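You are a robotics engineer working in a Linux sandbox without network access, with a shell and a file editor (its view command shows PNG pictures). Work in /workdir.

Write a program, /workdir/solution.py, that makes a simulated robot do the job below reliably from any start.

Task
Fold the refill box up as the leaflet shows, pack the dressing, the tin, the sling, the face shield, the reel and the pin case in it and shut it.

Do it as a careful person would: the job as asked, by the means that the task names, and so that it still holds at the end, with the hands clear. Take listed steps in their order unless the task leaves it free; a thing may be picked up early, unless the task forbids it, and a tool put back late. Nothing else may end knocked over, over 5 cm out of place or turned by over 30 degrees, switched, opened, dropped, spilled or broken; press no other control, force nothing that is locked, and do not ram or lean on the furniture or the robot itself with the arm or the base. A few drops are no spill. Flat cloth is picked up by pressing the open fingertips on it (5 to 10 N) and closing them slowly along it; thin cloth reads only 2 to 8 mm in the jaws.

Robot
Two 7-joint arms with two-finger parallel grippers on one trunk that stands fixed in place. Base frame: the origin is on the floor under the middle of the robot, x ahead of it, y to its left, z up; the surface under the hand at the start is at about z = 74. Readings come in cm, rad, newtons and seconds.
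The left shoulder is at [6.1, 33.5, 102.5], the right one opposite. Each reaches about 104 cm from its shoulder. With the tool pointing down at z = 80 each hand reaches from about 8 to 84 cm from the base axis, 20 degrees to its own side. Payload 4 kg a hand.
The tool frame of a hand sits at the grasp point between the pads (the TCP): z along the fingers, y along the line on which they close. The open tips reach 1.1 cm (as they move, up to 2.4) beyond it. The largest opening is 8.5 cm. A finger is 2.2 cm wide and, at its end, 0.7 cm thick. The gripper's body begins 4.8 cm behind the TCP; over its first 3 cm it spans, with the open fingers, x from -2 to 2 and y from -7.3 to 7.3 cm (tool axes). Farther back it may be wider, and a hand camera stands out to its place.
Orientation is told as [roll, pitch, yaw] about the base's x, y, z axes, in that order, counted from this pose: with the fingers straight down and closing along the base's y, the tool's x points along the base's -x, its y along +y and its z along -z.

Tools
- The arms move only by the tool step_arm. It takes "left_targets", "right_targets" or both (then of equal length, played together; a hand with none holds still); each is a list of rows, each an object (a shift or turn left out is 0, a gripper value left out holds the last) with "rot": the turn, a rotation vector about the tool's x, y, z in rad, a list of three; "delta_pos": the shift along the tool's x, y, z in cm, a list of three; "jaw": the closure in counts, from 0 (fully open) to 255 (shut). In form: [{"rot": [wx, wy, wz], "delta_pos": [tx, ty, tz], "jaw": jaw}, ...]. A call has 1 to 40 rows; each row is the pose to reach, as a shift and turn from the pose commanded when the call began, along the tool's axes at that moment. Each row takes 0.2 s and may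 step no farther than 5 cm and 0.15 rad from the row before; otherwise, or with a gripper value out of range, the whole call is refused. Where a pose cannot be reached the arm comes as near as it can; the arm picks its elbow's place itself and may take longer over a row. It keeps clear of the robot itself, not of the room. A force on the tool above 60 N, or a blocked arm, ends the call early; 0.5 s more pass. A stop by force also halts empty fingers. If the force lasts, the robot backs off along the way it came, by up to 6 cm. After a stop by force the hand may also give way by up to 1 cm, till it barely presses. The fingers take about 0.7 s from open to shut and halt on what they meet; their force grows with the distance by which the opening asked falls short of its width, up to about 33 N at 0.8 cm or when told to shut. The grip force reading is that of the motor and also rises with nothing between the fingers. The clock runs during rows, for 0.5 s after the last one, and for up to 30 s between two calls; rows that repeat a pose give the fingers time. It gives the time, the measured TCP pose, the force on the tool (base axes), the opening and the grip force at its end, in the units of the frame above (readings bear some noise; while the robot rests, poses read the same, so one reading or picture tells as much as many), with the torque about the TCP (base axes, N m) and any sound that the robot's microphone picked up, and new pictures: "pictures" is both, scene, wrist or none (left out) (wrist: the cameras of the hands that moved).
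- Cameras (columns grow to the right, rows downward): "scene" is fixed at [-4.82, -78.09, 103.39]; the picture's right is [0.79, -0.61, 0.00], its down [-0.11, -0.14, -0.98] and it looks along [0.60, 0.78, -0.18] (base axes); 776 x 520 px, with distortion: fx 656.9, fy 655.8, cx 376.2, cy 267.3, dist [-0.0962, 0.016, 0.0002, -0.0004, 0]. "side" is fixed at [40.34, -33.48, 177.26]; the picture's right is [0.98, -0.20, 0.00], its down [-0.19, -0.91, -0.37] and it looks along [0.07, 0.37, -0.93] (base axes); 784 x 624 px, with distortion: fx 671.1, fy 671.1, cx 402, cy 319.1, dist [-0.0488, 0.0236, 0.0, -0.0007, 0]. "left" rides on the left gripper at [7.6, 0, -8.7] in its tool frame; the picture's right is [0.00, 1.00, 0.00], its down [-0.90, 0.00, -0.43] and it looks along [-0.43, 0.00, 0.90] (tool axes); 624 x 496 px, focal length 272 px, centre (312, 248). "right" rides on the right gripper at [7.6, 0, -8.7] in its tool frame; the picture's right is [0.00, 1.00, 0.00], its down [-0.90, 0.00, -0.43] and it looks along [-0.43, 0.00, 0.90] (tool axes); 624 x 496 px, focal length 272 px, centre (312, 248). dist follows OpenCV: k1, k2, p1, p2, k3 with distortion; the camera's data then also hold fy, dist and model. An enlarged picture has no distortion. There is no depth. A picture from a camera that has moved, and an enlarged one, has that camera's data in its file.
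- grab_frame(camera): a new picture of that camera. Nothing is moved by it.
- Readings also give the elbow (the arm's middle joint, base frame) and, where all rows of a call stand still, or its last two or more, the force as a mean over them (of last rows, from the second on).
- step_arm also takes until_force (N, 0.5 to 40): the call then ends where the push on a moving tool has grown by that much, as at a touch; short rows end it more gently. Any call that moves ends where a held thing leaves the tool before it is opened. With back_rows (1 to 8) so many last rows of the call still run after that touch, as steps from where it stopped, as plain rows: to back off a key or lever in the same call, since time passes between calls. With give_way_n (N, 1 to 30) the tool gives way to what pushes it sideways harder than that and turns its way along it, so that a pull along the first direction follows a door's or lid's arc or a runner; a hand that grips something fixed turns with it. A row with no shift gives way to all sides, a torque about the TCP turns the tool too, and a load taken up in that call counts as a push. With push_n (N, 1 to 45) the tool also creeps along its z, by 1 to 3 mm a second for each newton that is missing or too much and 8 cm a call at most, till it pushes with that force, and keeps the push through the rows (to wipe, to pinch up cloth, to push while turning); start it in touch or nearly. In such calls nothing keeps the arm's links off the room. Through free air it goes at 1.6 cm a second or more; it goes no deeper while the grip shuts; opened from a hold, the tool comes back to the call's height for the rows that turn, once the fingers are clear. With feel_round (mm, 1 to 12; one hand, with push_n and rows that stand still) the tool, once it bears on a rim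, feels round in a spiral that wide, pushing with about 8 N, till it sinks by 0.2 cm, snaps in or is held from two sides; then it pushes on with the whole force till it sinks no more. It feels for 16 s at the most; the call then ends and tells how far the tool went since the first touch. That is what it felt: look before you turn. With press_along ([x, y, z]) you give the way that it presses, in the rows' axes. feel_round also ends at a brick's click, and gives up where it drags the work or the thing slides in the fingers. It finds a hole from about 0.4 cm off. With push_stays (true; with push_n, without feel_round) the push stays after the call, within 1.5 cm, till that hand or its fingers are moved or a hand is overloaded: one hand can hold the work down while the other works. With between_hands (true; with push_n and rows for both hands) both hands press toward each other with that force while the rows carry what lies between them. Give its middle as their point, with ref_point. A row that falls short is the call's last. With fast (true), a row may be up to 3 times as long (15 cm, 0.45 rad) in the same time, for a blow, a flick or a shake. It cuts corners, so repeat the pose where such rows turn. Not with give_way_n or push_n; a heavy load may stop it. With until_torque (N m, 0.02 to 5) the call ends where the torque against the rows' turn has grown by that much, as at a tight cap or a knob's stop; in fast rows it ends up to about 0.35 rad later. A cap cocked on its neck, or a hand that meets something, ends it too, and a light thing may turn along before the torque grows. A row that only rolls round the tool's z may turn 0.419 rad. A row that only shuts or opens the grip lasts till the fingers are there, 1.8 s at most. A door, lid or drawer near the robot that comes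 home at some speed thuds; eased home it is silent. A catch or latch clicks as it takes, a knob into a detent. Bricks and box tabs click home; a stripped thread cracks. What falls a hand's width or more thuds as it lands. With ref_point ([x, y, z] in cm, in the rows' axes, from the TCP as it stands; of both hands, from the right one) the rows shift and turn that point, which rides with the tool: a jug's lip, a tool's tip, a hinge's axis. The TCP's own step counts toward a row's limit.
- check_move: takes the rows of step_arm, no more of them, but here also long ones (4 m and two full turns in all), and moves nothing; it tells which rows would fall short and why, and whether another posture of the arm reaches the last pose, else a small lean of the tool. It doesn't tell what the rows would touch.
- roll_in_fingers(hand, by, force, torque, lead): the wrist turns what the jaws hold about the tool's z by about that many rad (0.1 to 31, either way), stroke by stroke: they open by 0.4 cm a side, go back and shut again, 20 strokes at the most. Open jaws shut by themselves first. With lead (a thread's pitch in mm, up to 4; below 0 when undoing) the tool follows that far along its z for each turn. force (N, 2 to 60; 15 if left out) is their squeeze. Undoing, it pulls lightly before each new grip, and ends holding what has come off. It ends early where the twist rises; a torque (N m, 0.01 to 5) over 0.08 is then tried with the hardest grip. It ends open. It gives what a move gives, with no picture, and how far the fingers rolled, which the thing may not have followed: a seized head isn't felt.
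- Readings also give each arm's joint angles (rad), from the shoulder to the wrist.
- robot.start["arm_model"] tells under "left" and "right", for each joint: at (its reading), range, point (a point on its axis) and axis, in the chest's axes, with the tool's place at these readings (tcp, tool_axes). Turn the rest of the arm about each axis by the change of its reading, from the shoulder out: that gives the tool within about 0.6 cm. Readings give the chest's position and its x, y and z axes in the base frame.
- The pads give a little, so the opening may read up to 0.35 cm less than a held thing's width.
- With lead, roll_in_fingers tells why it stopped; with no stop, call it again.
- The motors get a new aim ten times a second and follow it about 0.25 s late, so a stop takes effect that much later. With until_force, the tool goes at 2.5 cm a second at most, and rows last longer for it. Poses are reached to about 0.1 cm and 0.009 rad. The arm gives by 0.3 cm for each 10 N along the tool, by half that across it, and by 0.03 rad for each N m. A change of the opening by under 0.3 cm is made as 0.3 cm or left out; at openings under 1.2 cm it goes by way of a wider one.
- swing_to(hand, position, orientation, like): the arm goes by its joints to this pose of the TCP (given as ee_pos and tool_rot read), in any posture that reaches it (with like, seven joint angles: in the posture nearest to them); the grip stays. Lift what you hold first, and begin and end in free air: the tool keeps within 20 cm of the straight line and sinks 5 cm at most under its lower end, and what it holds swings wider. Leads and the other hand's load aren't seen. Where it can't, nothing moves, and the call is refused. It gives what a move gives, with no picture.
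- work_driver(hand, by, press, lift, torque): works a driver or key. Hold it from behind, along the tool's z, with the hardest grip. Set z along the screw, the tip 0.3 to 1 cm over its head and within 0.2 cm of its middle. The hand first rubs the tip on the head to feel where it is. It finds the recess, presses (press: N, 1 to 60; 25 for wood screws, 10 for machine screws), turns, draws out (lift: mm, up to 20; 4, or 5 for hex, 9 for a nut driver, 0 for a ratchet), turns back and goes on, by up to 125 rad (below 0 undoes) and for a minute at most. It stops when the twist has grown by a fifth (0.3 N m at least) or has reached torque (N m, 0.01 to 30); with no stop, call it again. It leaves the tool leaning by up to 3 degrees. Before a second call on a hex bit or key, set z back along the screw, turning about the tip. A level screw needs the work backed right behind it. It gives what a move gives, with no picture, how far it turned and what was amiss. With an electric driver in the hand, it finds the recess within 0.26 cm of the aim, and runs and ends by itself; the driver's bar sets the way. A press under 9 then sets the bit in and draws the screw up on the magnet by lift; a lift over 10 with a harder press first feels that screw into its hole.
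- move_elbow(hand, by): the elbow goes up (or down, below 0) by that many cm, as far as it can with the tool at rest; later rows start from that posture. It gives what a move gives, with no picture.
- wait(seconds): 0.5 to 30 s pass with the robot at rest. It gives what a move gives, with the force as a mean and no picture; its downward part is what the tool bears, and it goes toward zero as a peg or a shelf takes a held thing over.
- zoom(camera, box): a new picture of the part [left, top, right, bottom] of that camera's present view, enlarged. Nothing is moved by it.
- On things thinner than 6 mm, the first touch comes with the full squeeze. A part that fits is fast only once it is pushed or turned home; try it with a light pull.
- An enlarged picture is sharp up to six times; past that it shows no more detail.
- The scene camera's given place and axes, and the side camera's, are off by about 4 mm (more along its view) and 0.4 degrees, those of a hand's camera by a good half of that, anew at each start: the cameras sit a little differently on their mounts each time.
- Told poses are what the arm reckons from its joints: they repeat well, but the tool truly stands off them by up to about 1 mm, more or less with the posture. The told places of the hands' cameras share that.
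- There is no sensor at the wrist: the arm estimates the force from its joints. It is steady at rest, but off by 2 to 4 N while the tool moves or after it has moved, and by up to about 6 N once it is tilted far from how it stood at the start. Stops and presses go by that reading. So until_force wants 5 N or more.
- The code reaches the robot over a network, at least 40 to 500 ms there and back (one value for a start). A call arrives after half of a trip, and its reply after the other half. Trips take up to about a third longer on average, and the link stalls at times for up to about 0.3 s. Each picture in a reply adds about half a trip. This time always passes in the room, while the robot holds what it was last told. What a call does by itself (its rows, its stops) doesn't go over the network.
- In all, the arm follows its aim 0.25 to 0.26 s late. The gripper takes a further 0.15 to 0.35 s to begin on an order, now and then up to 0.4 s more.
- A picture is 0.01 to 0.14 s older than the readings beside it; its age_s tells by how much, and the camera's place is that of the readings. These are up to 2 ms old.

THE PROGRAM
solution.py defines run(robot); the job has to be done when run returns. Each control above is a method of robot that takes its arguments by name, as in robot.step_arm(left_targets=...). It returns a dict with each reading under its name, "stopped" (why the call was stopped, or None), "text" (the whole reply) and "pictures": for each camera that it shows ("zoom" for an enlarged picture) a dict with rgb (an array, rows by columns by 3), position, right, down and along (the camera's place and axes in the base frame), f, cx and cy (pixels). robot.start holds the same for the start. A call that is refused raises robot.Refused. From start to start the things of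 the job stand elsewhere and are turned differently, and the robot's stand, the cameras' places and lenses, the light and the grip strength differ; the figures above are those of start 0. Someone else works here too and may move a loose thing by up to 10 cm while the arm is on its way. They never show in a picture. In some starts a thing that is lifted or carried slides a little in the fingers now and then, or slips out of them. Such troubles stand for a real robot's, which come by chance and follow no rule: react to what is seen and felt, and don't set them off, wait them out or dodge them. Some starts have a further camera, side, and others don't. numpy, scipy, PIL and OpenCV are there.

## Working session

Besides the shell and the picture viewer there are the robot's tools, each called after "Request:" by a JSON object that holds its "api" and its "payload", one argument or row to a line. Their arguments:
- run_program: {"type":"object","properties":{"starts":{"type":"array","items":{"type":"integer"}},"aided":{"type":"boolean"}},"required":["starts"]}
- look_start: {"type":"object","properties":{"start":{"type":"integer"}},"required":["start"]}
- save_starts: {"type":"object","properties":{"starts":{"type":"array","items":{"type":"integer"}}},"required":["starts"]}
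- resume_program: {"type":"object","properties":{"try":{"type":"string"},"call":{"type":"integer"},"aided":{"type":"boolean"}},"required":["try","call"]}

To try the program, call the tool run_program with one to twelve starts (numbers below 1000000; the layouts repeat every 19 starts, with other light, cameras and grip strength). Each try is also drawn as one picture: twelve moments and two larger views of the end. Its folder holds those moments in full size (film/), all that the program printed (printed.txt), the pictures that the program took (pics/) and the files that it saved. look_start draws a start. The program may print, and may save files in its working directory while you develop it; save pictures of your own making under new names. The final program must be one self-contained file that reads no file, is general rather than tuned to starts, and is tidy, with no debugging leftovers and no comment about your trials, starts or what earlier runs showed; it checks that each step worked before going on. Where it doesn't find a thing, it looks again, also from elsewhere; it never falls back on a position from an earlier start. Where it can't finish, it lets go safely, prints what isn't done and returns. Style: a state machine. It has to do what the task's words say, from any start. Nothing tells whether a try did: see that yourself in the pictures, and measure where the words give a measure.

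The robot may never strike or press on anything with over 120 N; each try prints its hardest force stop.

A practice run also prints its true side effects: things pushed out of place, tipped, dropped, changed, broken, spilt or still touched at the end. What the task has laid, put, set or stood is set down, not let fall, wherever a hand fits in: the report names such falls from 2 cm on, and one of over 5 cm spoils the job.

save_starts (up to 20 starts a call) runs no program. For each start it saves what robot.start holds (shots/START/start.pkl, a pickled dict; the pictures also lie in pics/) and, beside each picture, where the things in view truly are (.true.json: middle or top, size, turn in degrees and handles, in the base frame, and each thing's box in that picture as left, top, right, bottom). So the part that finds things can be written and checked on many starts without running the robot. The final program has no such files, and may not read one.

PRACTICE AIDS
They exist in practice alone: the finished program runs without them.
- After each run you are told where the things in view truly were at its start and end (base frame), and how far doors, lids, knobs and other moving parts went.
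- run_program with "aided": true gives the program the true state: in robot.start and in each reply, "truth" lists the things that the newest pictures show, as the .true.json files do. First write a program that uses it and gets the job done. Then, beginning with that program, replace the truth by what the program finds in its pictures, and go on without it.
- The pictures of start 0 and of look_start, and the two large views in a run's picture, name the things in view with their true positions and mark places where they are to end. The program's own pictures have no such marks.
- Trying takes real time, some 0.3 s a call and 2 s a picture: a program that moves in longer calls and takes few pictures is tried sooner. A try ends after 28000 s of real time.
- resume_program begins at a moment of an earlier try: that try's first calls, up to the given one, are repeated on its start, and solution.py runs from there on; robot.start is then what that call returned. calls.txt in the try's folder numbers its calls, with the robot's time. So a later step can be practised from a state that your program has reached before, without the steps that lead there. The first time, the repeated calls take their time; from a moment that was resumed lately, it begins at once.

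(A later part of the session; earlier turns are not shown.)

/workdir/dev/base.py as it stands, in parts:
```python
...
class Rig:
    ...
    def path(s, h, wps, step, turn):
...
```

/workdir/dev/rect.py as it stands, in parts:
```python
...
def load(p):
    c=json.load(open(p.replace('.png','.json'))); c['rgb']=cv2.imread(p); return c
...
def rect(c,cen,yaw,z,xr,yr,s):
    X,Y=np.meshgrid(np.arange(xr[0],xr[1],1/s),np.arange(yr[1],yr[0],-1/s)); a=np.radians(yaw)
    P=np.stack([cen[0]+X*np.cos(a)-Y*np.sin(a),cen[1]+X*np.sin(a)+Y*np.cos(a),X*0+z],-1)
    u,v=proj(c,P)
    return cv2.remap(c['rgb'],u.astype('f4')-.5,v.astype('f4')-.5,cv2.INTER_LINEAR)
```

```bash
cd /workdir && ls && ls dev runs && cat dev/base.py && cat dev/prim.py && cat dev/e6.py
```

```text
dev
pics
runs
shots
solution.py
start0
tmp
dev:
base.py
e1.py
e2.py
e3.py
e4.py
e5.py
e6.py
mk.sh
model.py
prim.py
rect.py
sheet.py

runs:
002_start0
003_start10
004_start0
005_start0
006_start0
007_start0
008_start0
009_start0
010_start0
011_start0
012_start0
013_start0
import numpy as np, cv2, pickle
from scipy.spatial.transform import Rotation as Rot
np.set_printoptions(precision=2, suppress=True, linewidth=200)
R0 = np.diag([-1.0, 1.0, -1.0])
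UP = np.array([0, 0, 1.0])
def V(*a): return np.array(a, float)
def unit(v): return np.asarray(v, float) / np.linalg.norm(v)
def rv(v): return Rot.from_rotvec(np.asarray(v, float)).as_matrix()
def logr(R): return Rot.from_matrix(R).as_rotvec()
def rz(deg): return rv([0, 0, np.radians(deg)])
def rx(deg): return rv([np.radians(deg), 0, 0])
def ry(deg): return rv([0, np.radians(deg), 0])
def from_rpy(r): return Rot.from_euler('xyz', r).as_matrix() @ R0
def to_rpy(R): return Rot.from_matrix(R @ R0).as_euler('xyz')
def frame(z, y):
    z = unit(z); y = np.asarray(y, float); y = unit(y - z * (y @ z))
    return np.column_stack([np.cross(y, z), y, z])

_log = None
def log(*a):
    global _log
    if _log is None: _log = open('log.txt', 'w')
    print(*a, file=_log, flush=True)

class Rig:
    def __init__(s, robot):
        s.r = robot; s.last = robot.start; s.n = 0
        s.p = {}; s.R = {}; s.jaw = {}
        s.truth = robot.start.get('truth')
        for h in ('left', 'right'): s.sync(h); s.jaw[h] = None
    def pos(s, h): return np.array(s.last[h + '_ee_pos'])
    def rot(s, h): return from_rpy(s.last[h + '_tool_rot'])
    def force(s, h): return np.array(s.last[h + '_wrist_force'])
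    def sync(s, h): s.p[h] = s.pos(h); s.R[h] = s.rot(h)
    def call(s, name, **kw):
        r = getattr(s.r, name)(**kw); s.n += 1
        if 'left_ee_pos' in r or 'right_ee_pos' in r: s.last = {**s.last, **r}
        if r.get('truth'): s.truth = r['truth']
        ex = [l for l in r['text'].split('\n') if not l.startswith(('time', 'left_', 'right_', 'chest', 'left joints', 'right joints')) and 'times; it has' not in l and 'force on the tool changed' not in l and l.strip()]
        if ex: log('      (%d %s)' % (s.n, name), ' / '.join(ex)[:330])
        return r
    def path(s, h, wps, step, turn):
        out = []; p, R = s.p[h], s.R[h]
        for w in wps:
            q, Q = np.asarray(w[0], float), (R if w[1] is None else w[1]); j = w[2] if len(w) > 2 else None
            d = logr(R.T @ Q)
            n = max(1, int(np.ceil(max(np.linalg.norm(q - p) / step, np.linalg.norm(d) / turn) - 1e-6)))
            for i in range(1, n + 1): out.append((p + (q - p) * i / n, R @ rv(d * i / n), j))
            p, R = q, Q
        return out
    def rows(s, h, poses):
        rows = []
        for q, Q, j in poses:
            row = {'delta_pos': (s.R[h].T @ (q - s.p[h])).round(4).tolist(), 'rot': logr(s.R[h].T @ Q).round(5).tolist()}
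            if j is not None: row['jaw'] = int(j)
            rows.append(row)
        return rows
    def move(s, left=None, right=None, step=4.0, turn=0.14, pictures='none', **kw):
        P = {h: s.path(h, w, step, turn) for h, w in (('left', left), ('right', right)) if w}
        n = max(len(v) for v in P.values())
        for h in P: P[h] += [P[h][-1]] * (n - len(P[h]))
        for i in range(0, n, 40):
            a = {h + '_targets': s.rows(h, P[h][i:i + 40]) for h in P}
            r = s.call('step_arm', pictures=pictures if i + 40 >= n else 'none', **a, **kw)
            for h in P:
                s.p[h], s.R[h] = P[h][i:i + 40][-1][:2]
                if r['stopped'] or 'push_n' in kw or 'give_way_n' in kw: s.p[h] = s.pos(h)
                if np.linalg.norm(s.p[h] - s.pos(h)) > 1.5 or np.linalg.norm(logr(s.R[h].T @ s.rot(h))) > .12:
                    log('SHORT', h, s.pos(h) - s.p[h], s.q(h)); s.sync(h); raise RuntimeError('short')
            if r['stopped']: break
        return r
    def go(s, h, p, R=None, jaw=None, **kw): return s.move(**{h: [(p, R, jaw)]}, **kw)
    def show(s, tag='', hands=('left', 'right'), parts=None):
        L = s.last
        log(f"[{s.n}] {tag} t={L['time']:.0f}", *(f"|{h[0]} e={s.pos(h)-s.p[h]} F={s.force(h)}" for h in hands), s.angles(parts))
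    def sound(s):
        return ' '.join(l for l in s.last['text'].split('\n') if 'sound' in l or 'click' in l or 'hear' in l)
    def things(s):
        return {x['name'].replace('refill box ', ''): x for x in s.truth}
    def box(s):
        b = s.things()['refill box']; return np.array(b['centre']), b['yaw']
    def angles(s, parts=None):
        if not s.truth: return ''
        T = s.things()
        ab = lambda k: ''.join(w[0] for w in k.split()).upper()
        t = ' '.join(f"{ab(k)}={v['now']:.0f}" for k, v in sorted(T.items()) if 'now' in v and abs(v['now']) > .5)
        b = T.get('refill box')
        return t + (f" box={b['centre']},{b['yaw']:.0f},{b['tilt']}" if b else '')

def skew_rot(a, t):
    K = np.array([[0, -a[2], a[1]], [a[2], 0, -a[0]], [-a[1], a[0], 0]])
    return np.eye(3) + np.sin(t) * K + (1 - np.cos(t)) * K @ K
class Kin:
    def __init__(s, start, h):
        m = start['arm_model'][h]; o = np.array(start['chest position']); A = np.array(start['chest axes']).T
        s.at = np.array(m['at']); s.lo, s.hi = np.array(m['range']).T
        s.pt = np.array(m['point']) @ A.T + o; s.ax = np.array([unit(a) for a in np.array(m['axis']) @ A.T])
        s.tcp = A @ m['tcp'] + o
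        u, _, vt = np.linalg.svd(A @ np.array(m['tool_axes']).T); s.R = u @ vt
    def fk(s, q):
        R = np.eye(3); t = np.zeros(3); pts = []; axs = []
        for a, p, d in zip(s.ax, s.pt, q - s.at):
            pts.append(R @ p + t); axs.append(R @ a)
            r = skew_rot(a, d); t = t + R @ (p - r @ p); R = R @ r
        return R @ s.tcp + t, R @ s.R, np.array(pts), np.array(axs)
    def ik(s, p, R, q, iters=60):
        q = np.array(q, float)
        for _ in range(iters):
            x, Q, pts, axs = s.fk(q)
            e = np.r_[(p - x) / 30, logr(R @ Q.T)]
            if np.abs(e).max() < 1e-3: return q, True
            J = np.vstack([np.cross(axs, x - pts).T / 30, axs.T])
            d = J.T @ np.linalg.solve(J @ J.T + 2e-3 * np.eye(6), e)
            q = np.clip(q + d * min(1, .4 / np.abs(d).max()), s.lo + .03, s.hi - .03)
        return q, False

def project(c, P):
    d = np.asarray(P, float) - c['position']; z = d @ c['along']
    x = d @ c['right'] / z; y = d @ c['down'] / z
    if 'dist' in c:
        k1, k2 = c['dist'][:2]; r = x * x + y * y; f = 1 + k1 * r + k2 * r * r; x, y = x * f, y * f
    return np.stack([c['f'] * x + c['cx'], c.get('fy', c['f']) * y + c['cy']], -1)
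def snap(g, P, half=65, cam='scene'):
    if not hasattr(g, 'cams'): g.cams = {}
    if cam not in g.cams: g.cams[cam] = (g.r.start.get('pictures') or {}).get(cam) or g.call('grab_frame', camera=cam)['pictures'][cam]
    c = g.cams[cam]; u, v = project(c, P); H, Wd = c['rgb'].shape[:2]; hv = half * H / Wd
    u = np.clip(u, half, Wd - half); v = np.clip(v, hv, H - hv)
    g.call('zoom', camera=cam, box=[int(u - half), int(v - hv), int(u + half), int(v + hv)])

TABLE = 74.0
def tipz(jaw): return 1.1 + 1.29 * (1 - (1 - jaw / 255) ** 2)
def twist_path(Ra, Rb, way, n):
    """orientations from Ra to Rb: least tilt change plus a twist about the tool axis, the short or the long way"""
    ax = np.cross(Ra[:, 2], Rb[:, 2]); s = np.linalg.norm(ax)
    sw = ax / s * np.arctan2(s, Ra[:, 2] @ Rb[:, 2]) if s > 1e-9 else np.zeros(3)
    tw = logr((rv(sw) @ Ra).T @ Rb)[2]
    if way: tw -= 2 * np.pi * np.sign(tw)
    return [rv(sw * t) @ Ra @ rv([0, 0, tw * t]) for t in np.linspace(0, 1, n + 1)[1:]], tw
class Rig2(Rig):
    def __init__(s, robot):
        super().__init__(robot)
        m = robot.start if 'arm_model' in robot.start else MODEL
        s.kin = {h: Kin(m, h) for h in ('left', 'right')}
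        s.reframe()
    def reframe(s):
        c, yaw = s.box(); s.c = V(c[0], c[1], TABLE); s.B = rz(yaw)
        T = s.things()
    def W(s, x, y, z): return s.c + s.B @ V(x, y, z)
    def q(s, h): return np.array(s.last[h + '_joint angles'])
    def route(s, h, p, R, high):
        a, Ra = s.p[h], s.R[h]; z = max(TABLE + high, min(a[2], p[2]))
        a1, p1 = V(a[0], a[1], max(z, a[2])), V(p[0], p[1], max(z, p[2]))
        for way in (0, 1):
            Rs, tw = twist_path(Ra, R, way, 8)
            wps = [(a1, Ra)] + [(a1 + (p1 - a1) * (i + 1) / 8, Q) for i, Q in enumerate(Rs)] + [(p, R)]
            q = s.q(h); ok = True
            for w in wps:
                q, ok = s.kin[h].ik(w[0], w[1], q)
                if not ok: break
            if ok and abs(q[6]) < 2.9: return wps, q, abs(tw)
        return None
    def transit(s, h, poses, jaw=None, high=12, **kw):
        rs = [r for r in (s.route(h, p, R, high) for p, R in poses) if r]
        if not rs: raise RuntimeError('no route')
        wps, q, _ = min(rs, key=lambda r: r[2])
        wps[1] = wps[1] + (jaw,)
        s.move(**{h: wps}, step=4.9, turn=.149, **kw)
        if np.abs(q - s.q(h)).max() > .3: log('   q plan', q, 'is', s.q(h))
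        return wps[-1][1]
    def ori(s, z, y): return s.B @ frame(z, y)
    def hold(s, h, x, y, lean, ydir, force=30, z=0.3, jaw=0):
        poses = []
        for sg in (1, -1):
            yd = s.B @ unit(ydir) * sg; zz = s.B @ V(-lean[0], -lean[1], -1); R = frame(zz - yd * (zz @ yd), yd)
            poses.append((s.W(x, y, z) - R[:, 2] * tipz(jaw) + UP * 2, R))
        R = s.transit(h, poses, jaw); s.show('  above', [h])
        s.go(h, s.p[h] - 3 * UP, until_force=6); s.show('  touch %s' % (s.pos(h) + R[:, 2] * tipz(jaw)), [h])
        s.move(**{h: [(s.p[h], None)] * 4}, push_n=force, push_stays=True, press_along=(R.T @ -UP).tolist()); s.show('hold %s %s' % (s.pos(h) + R[:, 2] * tipz(jaw), logr(s.rot(h) @ R.T)), [h])
    def lift(s, h, hinge, d, L, upto=90, pre=0.5, over=None, r2=4.0, tilt=.07):
        d = V(d[0], d[1], 0); H = V(hinge[0], hinge[1], 0); o = 'left' if h == 'right' else 'right'
        z = -UP * np.cos(tilt) - d * np.sin(tilt)
        tcp = s.B @ (d * 4.25 * np.cos(tilt) - UP * 4.25 * np.sin(tilt) + z * 1.1)
        R = s.transit(h, [(s.W(*(H + d * (L + .6) + UP * 1.5)) - tcp, s.ori(z, d * sg)) for sg in (1, -1)], 0)
        T = lambda P: (s.W(*P) - tcp, R)
        s.go(h, *T(H + d * (L + .6) - UP), until_force=5)
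        z0 = (s.pos(h) + tcp)[2] - TABLE
        s.go(h, *T(H + d * (L - 1.2) + UP * (z0 + .02)), until_force=5)
        e = (s.B.T @ (s.pos(h) + tcp - s.c) - H) @ d; s.show('edge z0=%.2f e=%.2f (%.2f)' % (z0, e, L), [h, o])
        H2 = H + d * (e - L)
        P = lambda r, a: T(H2 + d * r * np.cos(np.radians(a)) + UP * (z0 + r * np.sin(np.radians(a))))
        s.move(**{h: [P(L - pre, 0)] * 2 + [P(L - pre + .15 * a / 60, a) for a in range(6, 61, 6)]}); s.show('  60', [h])
        s.move(**{h: [P(L - pre + .15, a) for a in range(66, upto + 1, 6)]}); s.show('  %d' % upto, [h])
        if over:
            Q = lambda r, a: T(H + d * (r * np.cos(np.radians(a)) + .15 * np.sin(np.radians(a))) + UP * (.15 + r * np.sin(np.radians(a)) - .15 * np.cos(np.radians(a))))
            s.move(**{h: [Q(L - .6, upto + 5), Q(r2, upto + 15)] + [Q(r2, a) for a in np.linspace(upto + 15, over, 7)[1:]] + [Q(r2, over)] * 5}); s.show('  over', [h])
            s.move(**{h: [Q(r2, a) for a in np.linspace(over, 75, 6)[1:]] + [Q(r2 + 3, 70)]}); s.show('  back', [])
        else:
            s.move(**{h: [P(L - pre, upto - 20), P(L, upto - 40), P(L + 2, upto - 45)]}); s.show('  back', [])
def run(robot):
    g = Rig2(robot)
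    g.hold('left', -3, 0, (-.3, 0), (0, 1, 0))
    g.lift('right', (12.8, -7.33), (0, -1), 5.78, over=172)
    g.lift('right', (13.6, 7.33), (0, 1), 5.78, over=172)
    g.go('left', g.p['left'] + V(0, 8, 12))
    g.reframe()
    g.hold('right', 3, 0, (.3, 0), (0, -1, 0))
    g.lift('left', (-12.8, -7.33), (0, -1), 5.78, over=172)
    g.lift('left', (-13.6, 7.33), (0, 1), 5.78, over=172)
    g.lift('left', (-10.66, 0), (-1, 0), 5.0, upto=90)
    snap(g, g.W(0, 0, 2), 100)
```

View /workdir/start0/pics/000_side.png

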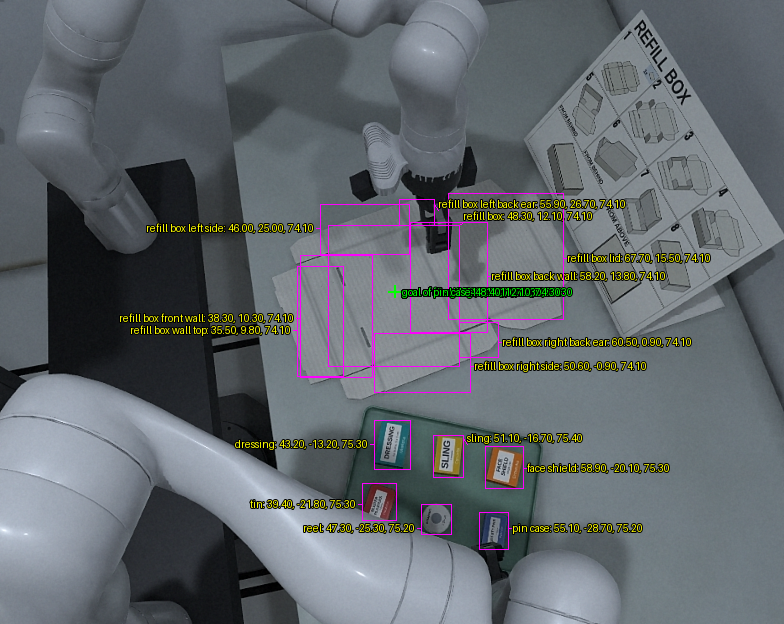

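View /workdir/runs/013_start0/film.png

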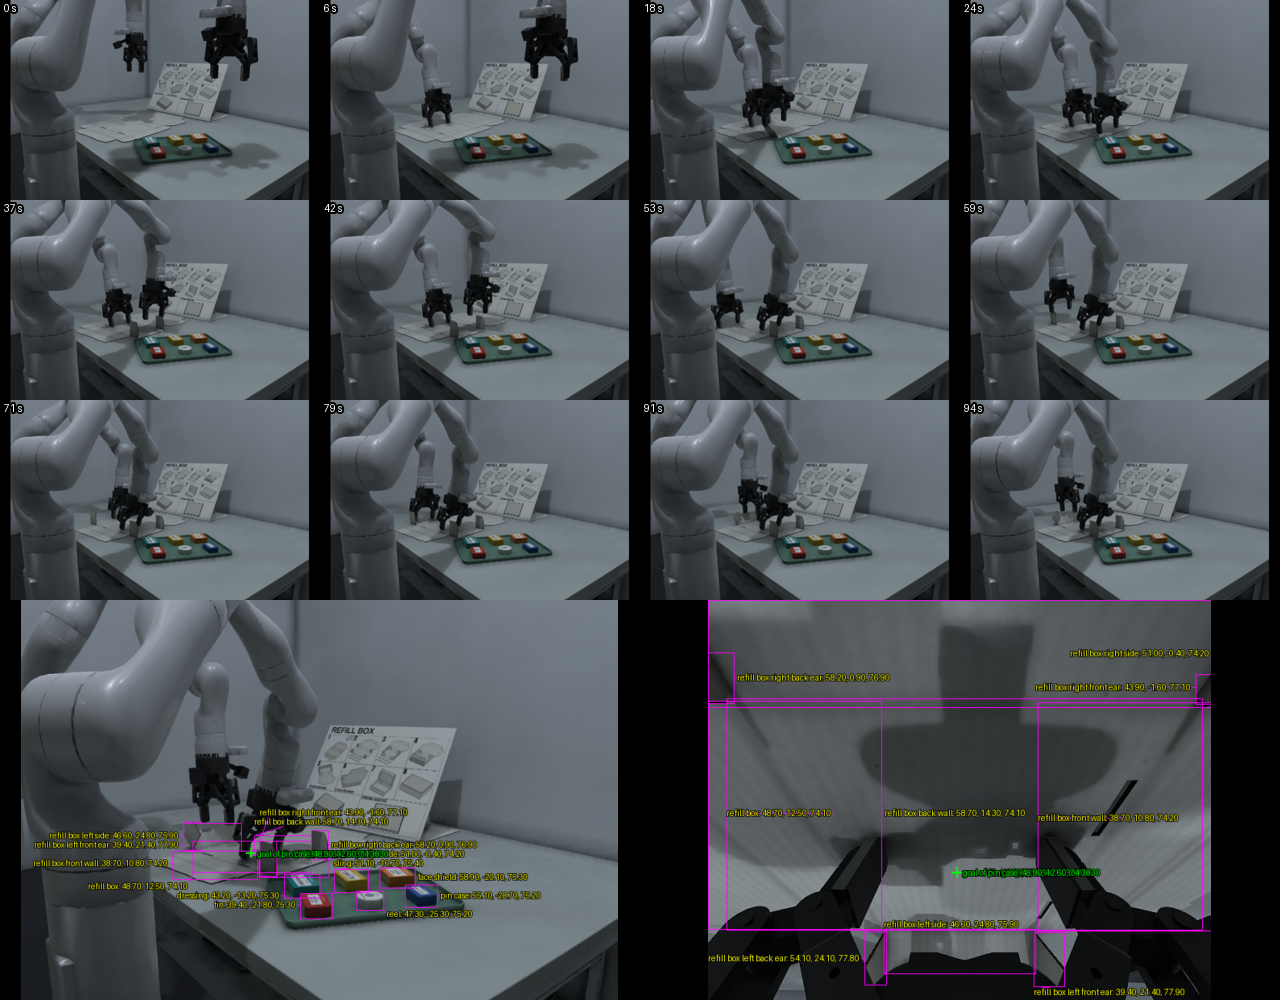

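```bash
cd /workdir && ls runs/003_start10/pics runs/002_start0/pics | head -60; cat runs/013_start0/log.txt | tail -40; cat runs/013_start0/calls.txt | tail -8; cat dev/sheet.py; cat dev/rect.py; cat shots/0/pics/000_side.true.json | head -c 5000
```

```text
runs/002_start0/pics:
000_left.json
000_left.png
000_right.json
000_right.png
000_scene.json
000_scene.png
000_side.json
000_side.png
001_zoom.json
001_zoom.png
002_zoom.json
002_zoom.png
003_zoom.json
003_zoom.png
004_zoom.json
004_zoom.png
005_zoom.json
005_zoom.png
006_zoom.json
006_zoom.png
007_zoom.json
007_zoom.png

runs/003_start10/pics:
000_left.json
000_left.png
000_right.json
000_right.png
000_scene.json
000_scene.png
000_side.json
000_side.png
001_zoom.json
001_zoom.png
002_zoom.json
002_zoom.png
003_zoom.json
003_zoom.png
[1]   above t=4 |l e=[-0.07 -0.03 -0.04] F=[-0.2  0.3  0.5]  box=[48.3, 12.1, 74.1],-80,0
[2]   touch [47.74 15.1  74.6 ] t=6 |l e=[0. 0. 0.] F=[-1.3  0.5  2. ]  box=[48.3, 12.1, 74.1],-80,0
[3] hold [47.78 15.07 74.5 ] [ 0.01  0.   -0.  ] t=8 |l e=[0. 0. 0.] F=[-7.9  2.8 31.2]  box=[48.3, 12.1, 74.1],-80,0
[6] edge z0=-0.00 e=5.80 (5.78) t=15 |r e=[0. 0. 0.] F=[ 1.5 -0.2 -0.5] |l e=[0.22 0.01 0.01] F=[-4.2  2.9 28.6]  box=[48.5, 12.1, 74.1],-79,0
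[7]   60 t=18 |r e=[-0.19  0.02  0.22] F=[-3.2 -2.2  4.4] RFE=56 box=[48.5, 12.1, 74.1],-79,0
[8]   90 t=20 |r e=[0.02 0.11 0.09] F=[ 0.2 -1.3 -1. ] RFE=88 box=[48.5, 12.1, 74.1],-79,0
[9]   over t=24 |r e=[ 0.1   0.09 -0.05] F=[-0.3 -1.   1.1] RFE=172 box=[48.5, 12.1, 74.1],-79,0
[10]   back t=26 RFE=93 box=[48.5, 12.1, 74.1],-79,0
[13] edge z0=-0.00 e=5.89 (5.78) t=32 |r e=[0. 0. 0.] F=[-0.2 -0.5  0.2] |l e=[ 0.21 -0.04  0.  ] F=[-3.9  2.4 29.1] RBE=1 box=[48.5, 12.0, 74.1],-80,0
[14]   60 t=35 |r e=[ 0.09 -0.05  0.1 ] F=[ 3.8 -1.2  2.1] RBE=62 RFE=93 box=[48.4, 12.0, 74.1],-80,0
[15]   90 t=37 |r e=[-0.02 -0.01 -0.05] F=[ 1.4 -0.4 -0.6] RBE=92 RFE=93 box=[48.4, 12.0, 74.1],-80,0
[16]   over t=40 |r e=[0.14 0.05 0.37] F=[2.1 0.3 9.6] RBE=166 RFE=93 box=[48.5, 12.0, 74.1],-80,0
[17]   back t=42 RBE=90 RFE=93 box=[48.5, 12.0, 74.1],-80,0
[19]   above t=46 |r e=[ 0.1   0.01 -0.06] F=[-0.4 -2.2 -1.6] RBE=90 RFE=93 box=[48.4, 12.3, 74.2],-80,0
[20]   touch [49.03  9.28 74.61] t=48 |r e=[0. 0. 0.] F=[-0.3 -1.1  0.8] RBE=90 RFE=93 box=[48.4, 12.3, 74.1],-80,0
[21] hold [49.1   9.35 74.53] [-0. -0. -0.] t=49 |r e=[0. 0. 0.] F=[-6.8 -8.5 28.3] RBE=90 RFE=93 box=[48.5, 12.3, 74.1],-80,0
[24] edge z0=0.01 e=5.62 (5.78) t=55 |l e=[0. 0. 0.] F=[ 0.4  0.8 -0.7] |r e=[ 0.21  0.14 -0.01] F=[-3.8 -5.1 28.4] RBE=90 RFE=93 box=[48.8, 12.5, 74.1],-81,0
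[25]   60 t=58 |l e=[-0.29 -0.11  0.11] F=[-6.7 -0.3  4.5] LFE=54 RBE=90 RFE=93 box=[48.8, 12.5, 74.1],-81,0
[26]   90 t=59 |l e=[-0.04 -0.03 -0.05] F=[-1.4  0.2 -0.2] LFE=87 RBE=90 RFE=93 box=[48.8, 12.5, 74.1],-81,0
[27]   over t=62 |l e=[-0.07 -0.06 -0.04] F=[-0.1 -0.6  2.3] LFE=170 RBE=90 RFE=93 box=[48.8, 12.5, 74.1],-81,0
[28]   back t=65 LFE=91 RBE=90 RFE=93 box=[48.8, 12.5, 74.1],-81,0
[31] edge z0=-0.04 e=6.06 (5.78) t=71 |l e=[0. 0. 0.] F=[-0.8  0.7  2. ] |r e=[ 0.16  0.23 -0.03] F=[-3.8 -4.1 29.8] RBE=90 RFE=93 box=[48.7, 12.5, 74.1],-80,0
[32]   60 t=74 |l e=[0.26 0.02 0.09] F=[3.1 1.4 2.5] LBE=58 RBE=90 RFE=93 box=[48.7, 12.5, 74.1],-80,0
[33]   90 t=76 |l e=[0.19 0.03 0.21] F=[1.4 0.6 4.4] LBE=90 LFE=91 RBE=90 RFE=93 box=[48.7, 12.5, 74.1],-80,0
[34]   over t=79 |l e=[-0.01  0.02 -0.01] F=[-1.2  0.4  1.9] LBE=172 LFE=83 RBE=90 RFE=93 box=[48.7, 12.5, 74.1],-80,0
[35]   back t=81 LBE=91 RBE=90 RFE=93 box=[48.7, 12.5, 74.1],-80,0
[38] edge z0=-0.01 e=5.04 (5.00) t=88 |l e=[0. 0. 0.] F=[-0.9  1.2  0.4] |r e=[ 0.14  0.26 -0.03] F=[-4.1 -3.8 29.6] LBE=91 LFE=83 RBE=90 RFE=93 box=[48.7, 12.5, 74.1],-80,0
[39]   60 t=91 |l e=[-0.06  0.35  0.05] F=[-2.6  8.7  5. ] LBE=91 LFE=83 LS=57 RBE=90 RFE=93 box=[48.7, 12.5, 74.1],-80,0
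[40]   90 t=93 |l e=[0.01 0.09 0.13] F=[-1.2  3.4  4.4] LBE=91 LFE=83 LS=92 RBE=90 RFE=93 box=[48.7, 12.5, 74.1],-80,0
[41]   back t=94 LBE=91 LFE=83 LS=44 RBE=90 RFE=93 box=[48.7, 12.5, 74.1],-80,0
35 80.6 s step_arm
36 85.1 s step_arm
37 86.7 s step_arm
38 88.0 s step_arm
39 91.0 s step_arm
40 92.7 s step_arm
41 93.9 s step_arm
42 94.0 s zoom
import sys,glob,cv2,numpy as np
d=sys.argv[1] if len(sys.argv)>1 and sys.argv[1]!='-' else sorted(glob.glob('/workdir/runs/*'))[-1]
pat=sys.argv[2] if len(sys.argv)>2 else 'pics/*zoom.png'
cols=int(sys.argv[3]) if len(sys.argv)>3 else 3
w=int(sys.argv[4]) if len(sys.argv)>4 else 520
fs=sorted(glob.glob(d+'/'+pat))
if len(sys.argv)>5: fs=eval('fs['+sys.argv[5]+']')
ims=[]
for f in fs:
    im=cv2.imread(f); im=cv2.convertScaleAbs(im,alpha=min(2.5,215/np.percentile(im,97)))
    im=cv2.resize(im,(w,int(w*im.shape[0]/im.shape[1])),interpolation=cv2.INTER_AREA); cv2.putText(im,f.split('/')[-1][:-4],(3,14),0,.5,(0,0,255),1); ims.append(im)
H=max(i.shape[0] for i in ims); ims=[np.pad(i,((0,H-i.shape[0]),(0,0),(0,0))) for i in ims]
while len(ims)%cols: ims.append(ims[0]*0)
cv2.imwrite('/workdir/tmp/b.png',np.vstack([np.hstack(ims[i:i+cols]) for i in range(0,len(ims),cols)]))
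import json,cv2,numpy as np,sys,glob
def load(p):
    c=json.load(open(p.replace('.png','.json'))); c['rgb']=cv2.imread(p); return c
def proj(c,P):
    d=P-np.array(c['position']); z=d@np.array(c['along'])
    x=d@np.array(c['right'])/z; y=d@np.array(c['down'])/z
    if 'dist' in c:
        k1,k2,p1,p2,k3=c['dist']; r=x*x+y*y; f=1+k1*r+k2*r*r
        x,y=x*f+2*p1*x*y+p2*(r+2*x*x),y*f+p1*(r+2*y*y)+2*p2*x*y
    return c['f']*x+c['cx'],c.get('fy',c['f'])*y+c['cy']
def rect(c,cen,yaw,z,xr,yr,s):
    X,Y=np.meshgrid(np.arange(xr[0],xr[1],1/s),np.arange(yr[1],yr[0],-1/s)); a=np.radians(yaw)
    P=np.stack([cen[0]+X*np.cos(a)-Y*np.sin(a),cen[1]+X*np.sin(a)+Y*np.cos(a),X*0+z],-1)
    u,v=proj(c,P)
    return cv2.remap(c['rgb'],u.astype('f4')-.5,v.astype('f4')-.5,cv2.INTER_LINEAR)
{"time_s": 0.0, "things": [{"name": "refill box", "centre": [48.3, 12.1, 74.1], "size": [21.3, 15.3, 0.3], "yaw": -80.0, "tilt": 0, "foot_top_z": [74.0, 74.3], "box": [328, 225, 459, 366]}, {"name": "dressing", "centre": [43.2, -13.2, 75.3], "size": [6.6, 4.4, 1.8], "yaw": 68.0, "tilt": 0, "foot_top_z": [74.4, 76.2], "box": [374, 420, 410, 469]}, {"name": "refill box inside", "top": [48.4, 12.1, 74.3], "size": [18.6, 11.6], "yaw": -80.0}, {"name": "tin", "centre": [39.4, -21.8, 75.3], "size": [5.8, 4.0, 1.8], "yaw": 61.0, "tilt": 0, "foot_top_z": [74.4, 76.2], "box": [362, 483, 396, 520]}, {"name": "sling", "centre": [51.1, -16.7, 75.4], "size": [5.6, 3.8, 2.0], "yaw": 71.0, "tilt": 0, "foot_top_z": [74.4, 76.4], "box": [433, 435, 463, 477]}, {"name": "face shield", "centre": [58.9, -20.1, 75.3], "size": [5.0, 4.6, 1.9], "yaw": 63.0, "tilt": 0, "foot_top_z": [74.4, 76.3], "box": [485, 446, 523, 488]}, {"name": "reel", "centre": [47.3, -25.3, 75.2], "size": [4.2, 4.2, 1.7], "yaw": 64.0, "tilt": 0, "foot_top_z":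 [74.4, 76.1], "box": [421, 504, 451, 534]}, {"name": "pin case", "centre": [55.1, -28.7, 75.2], "size": [5.0, 3.4, 1.7], "yaw": 67.0, "tilt": 0, "foot_top_z": [74.4, 76.1], "box": [479, 512, 508, 549]}, {"name": "refill box back wall", "centre": [58.2, 13.8, 74.1], "moves": "turns", "axis": [0.18, -0.98, 0.0], "pivot": [55.8, 13.4, 74.1], "now": -0.0, "shut_open": [90.0, 0.0], "box": [410, 222, 487, 332]}, {"name": "refill box right side", "centre": [50.6, -0.9, 74.1], "moves": "turns", "axis": [-0.98, -0.18, 0.0], "pivot": [50.1, 1.6, 74.1], "now": 0.0, "shut_open": [90.0, 0.0], "box": [374, 333, 470, 392]}, {"name": "refill box right back ear", "centre": [60.5, 0.9, 74.1], "handles": [[62.5, 1.7, 74.1]], "moves": "turns", "axis": [0.18, -0.98, 0.0], "pivot": [57.8, 0.4, 74.1], "now": 0.0, "shut_open": [90.0, 0.0], "box": [459, 322, 498, 357]}, {"name": "refill box front wall", "centre": [38.3, 10.3, 74.1], "moves": "turns", "axis": [-0.18, 0.98, 0.0], "pivot": [40.7, 10.7, 74.1], "now": -0.0, "shut_open": [90.0, 0.0], "box": [300, 255, 372, 377]}, {"name": "refill box lid", "centre": [67.7, 15.5, 74.1], "moves": "turns", "axis": [0.18, -0.98, 0.0], "pivot": [60.6, 14.3, 74.1], "now": 0.0, "shut_open": [90.0, 0.0], "box": [448, 193, 563, 319]}, {"name": "refill box left side", "centre": [46.0, 25.0, 74.1], "moves": "turns", "axis": [0.98, 0.18, 0.0], "pivot": [46.4, 22.5, 74.1], "now": 0.0, "shut_open": [90.0, 0.0], "box": [320, 204, 409, 254]}, {"name": "refill box left back ear", "centre": [55.9, 26.7, 74.1], "handles": [[58.1, 26.1, 74.1]], "moves": "turns", "axis": [0.18, -0.98, 0.0], "pivot": [53.1, 26.3, 74.1], "now": 0.0, "shut_open": [90.0, 0.0], "box": [399, 199, 434, 225]}, {"name": "refill box wall top", "centre": [35.5, 9.8, 74.1], "moves": "turns", "axis":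 [-0.18, 0.98, 0.0], "pivot": [35.9, 9.8, 74.1], "now": -0.0, "shut_open": [90.0, 0.0], "box": [297, 266, 343, 376]}]}
```

```bash
cd /workdir && python3 dev/sheet.py runs/003_start10 'pics/*zoom.png' 2 760
```

```text
(no output)
```

View /workdir/tmp/b.png

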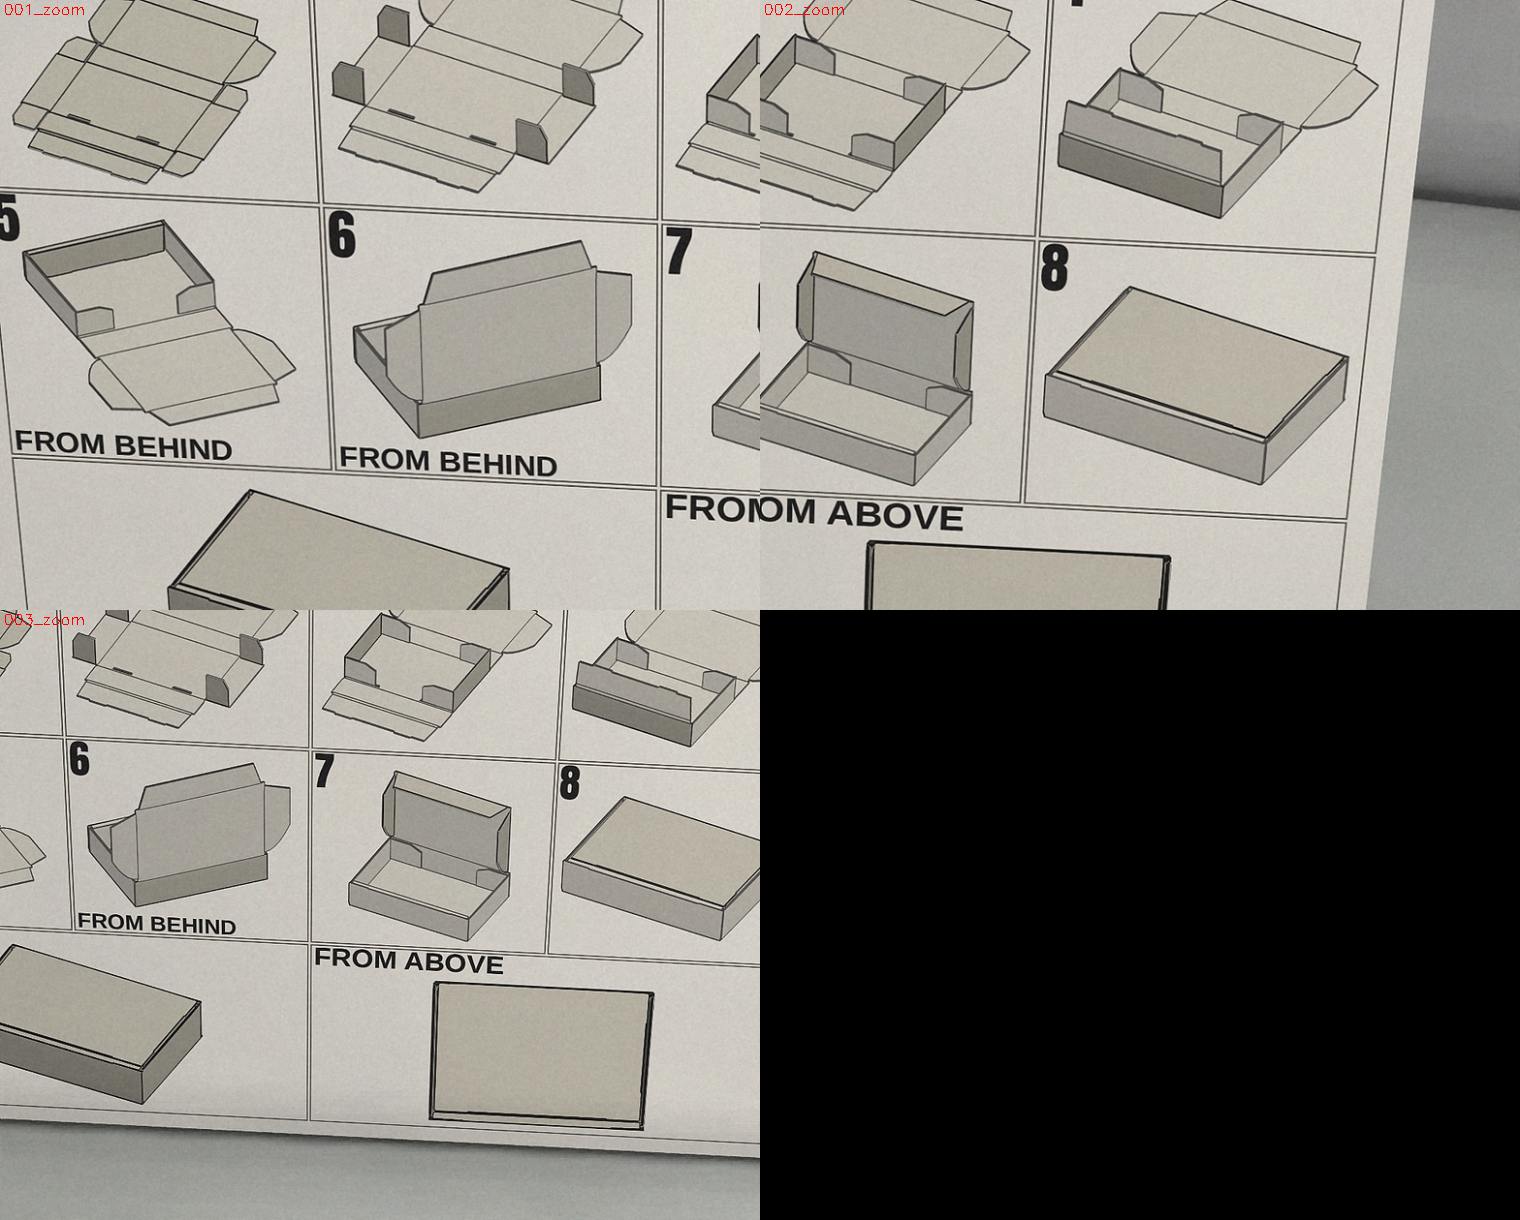

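```bash
cd /workdir && cat > tmp/maps.py <<'E'
import sys; sys.path.insert(0,'dev')
from rect import *
ims=[]
for k in range(19):
    c=load(f'shots/{k}/pics/000_side.png')
    s=2.6
    im=rect(c,(0,0),-90,74,(-85,55),(0,125),s)
    im=cv2.convertScaleAbs(im,alpha=min(3,215/np.percentile(im,97)))
    px=lambda x,y:(int((85-y)*s),int((125-x)*s))
    for sh,col in ((-33.5,(0,0,255)),(33.5,(0,200,0))):
        cv2.circle(im,px(6,sh),int(73*s),col,1)
    for x in range(0,125,20): cv2.putText(im,str(x),px(x,84),0,.3,(255,255,0),1)
    for y in range(-40,81,20): cv2.putText(im,str(y),px(2,y+2),0,.3,(255,255,0),1)
    cv2.putText(im,str(k),(25,18),0,.6,(0,255,255),2); ims.append(im)
ims.append(ims[0]*0)
cv2.imwrite('tmp/b.png',np.vstack([np.hstack(ims[i:i+5]) for i in range(0,20,5)]))
E
python3 tmp/maps.py
```

```text
(no output)
```

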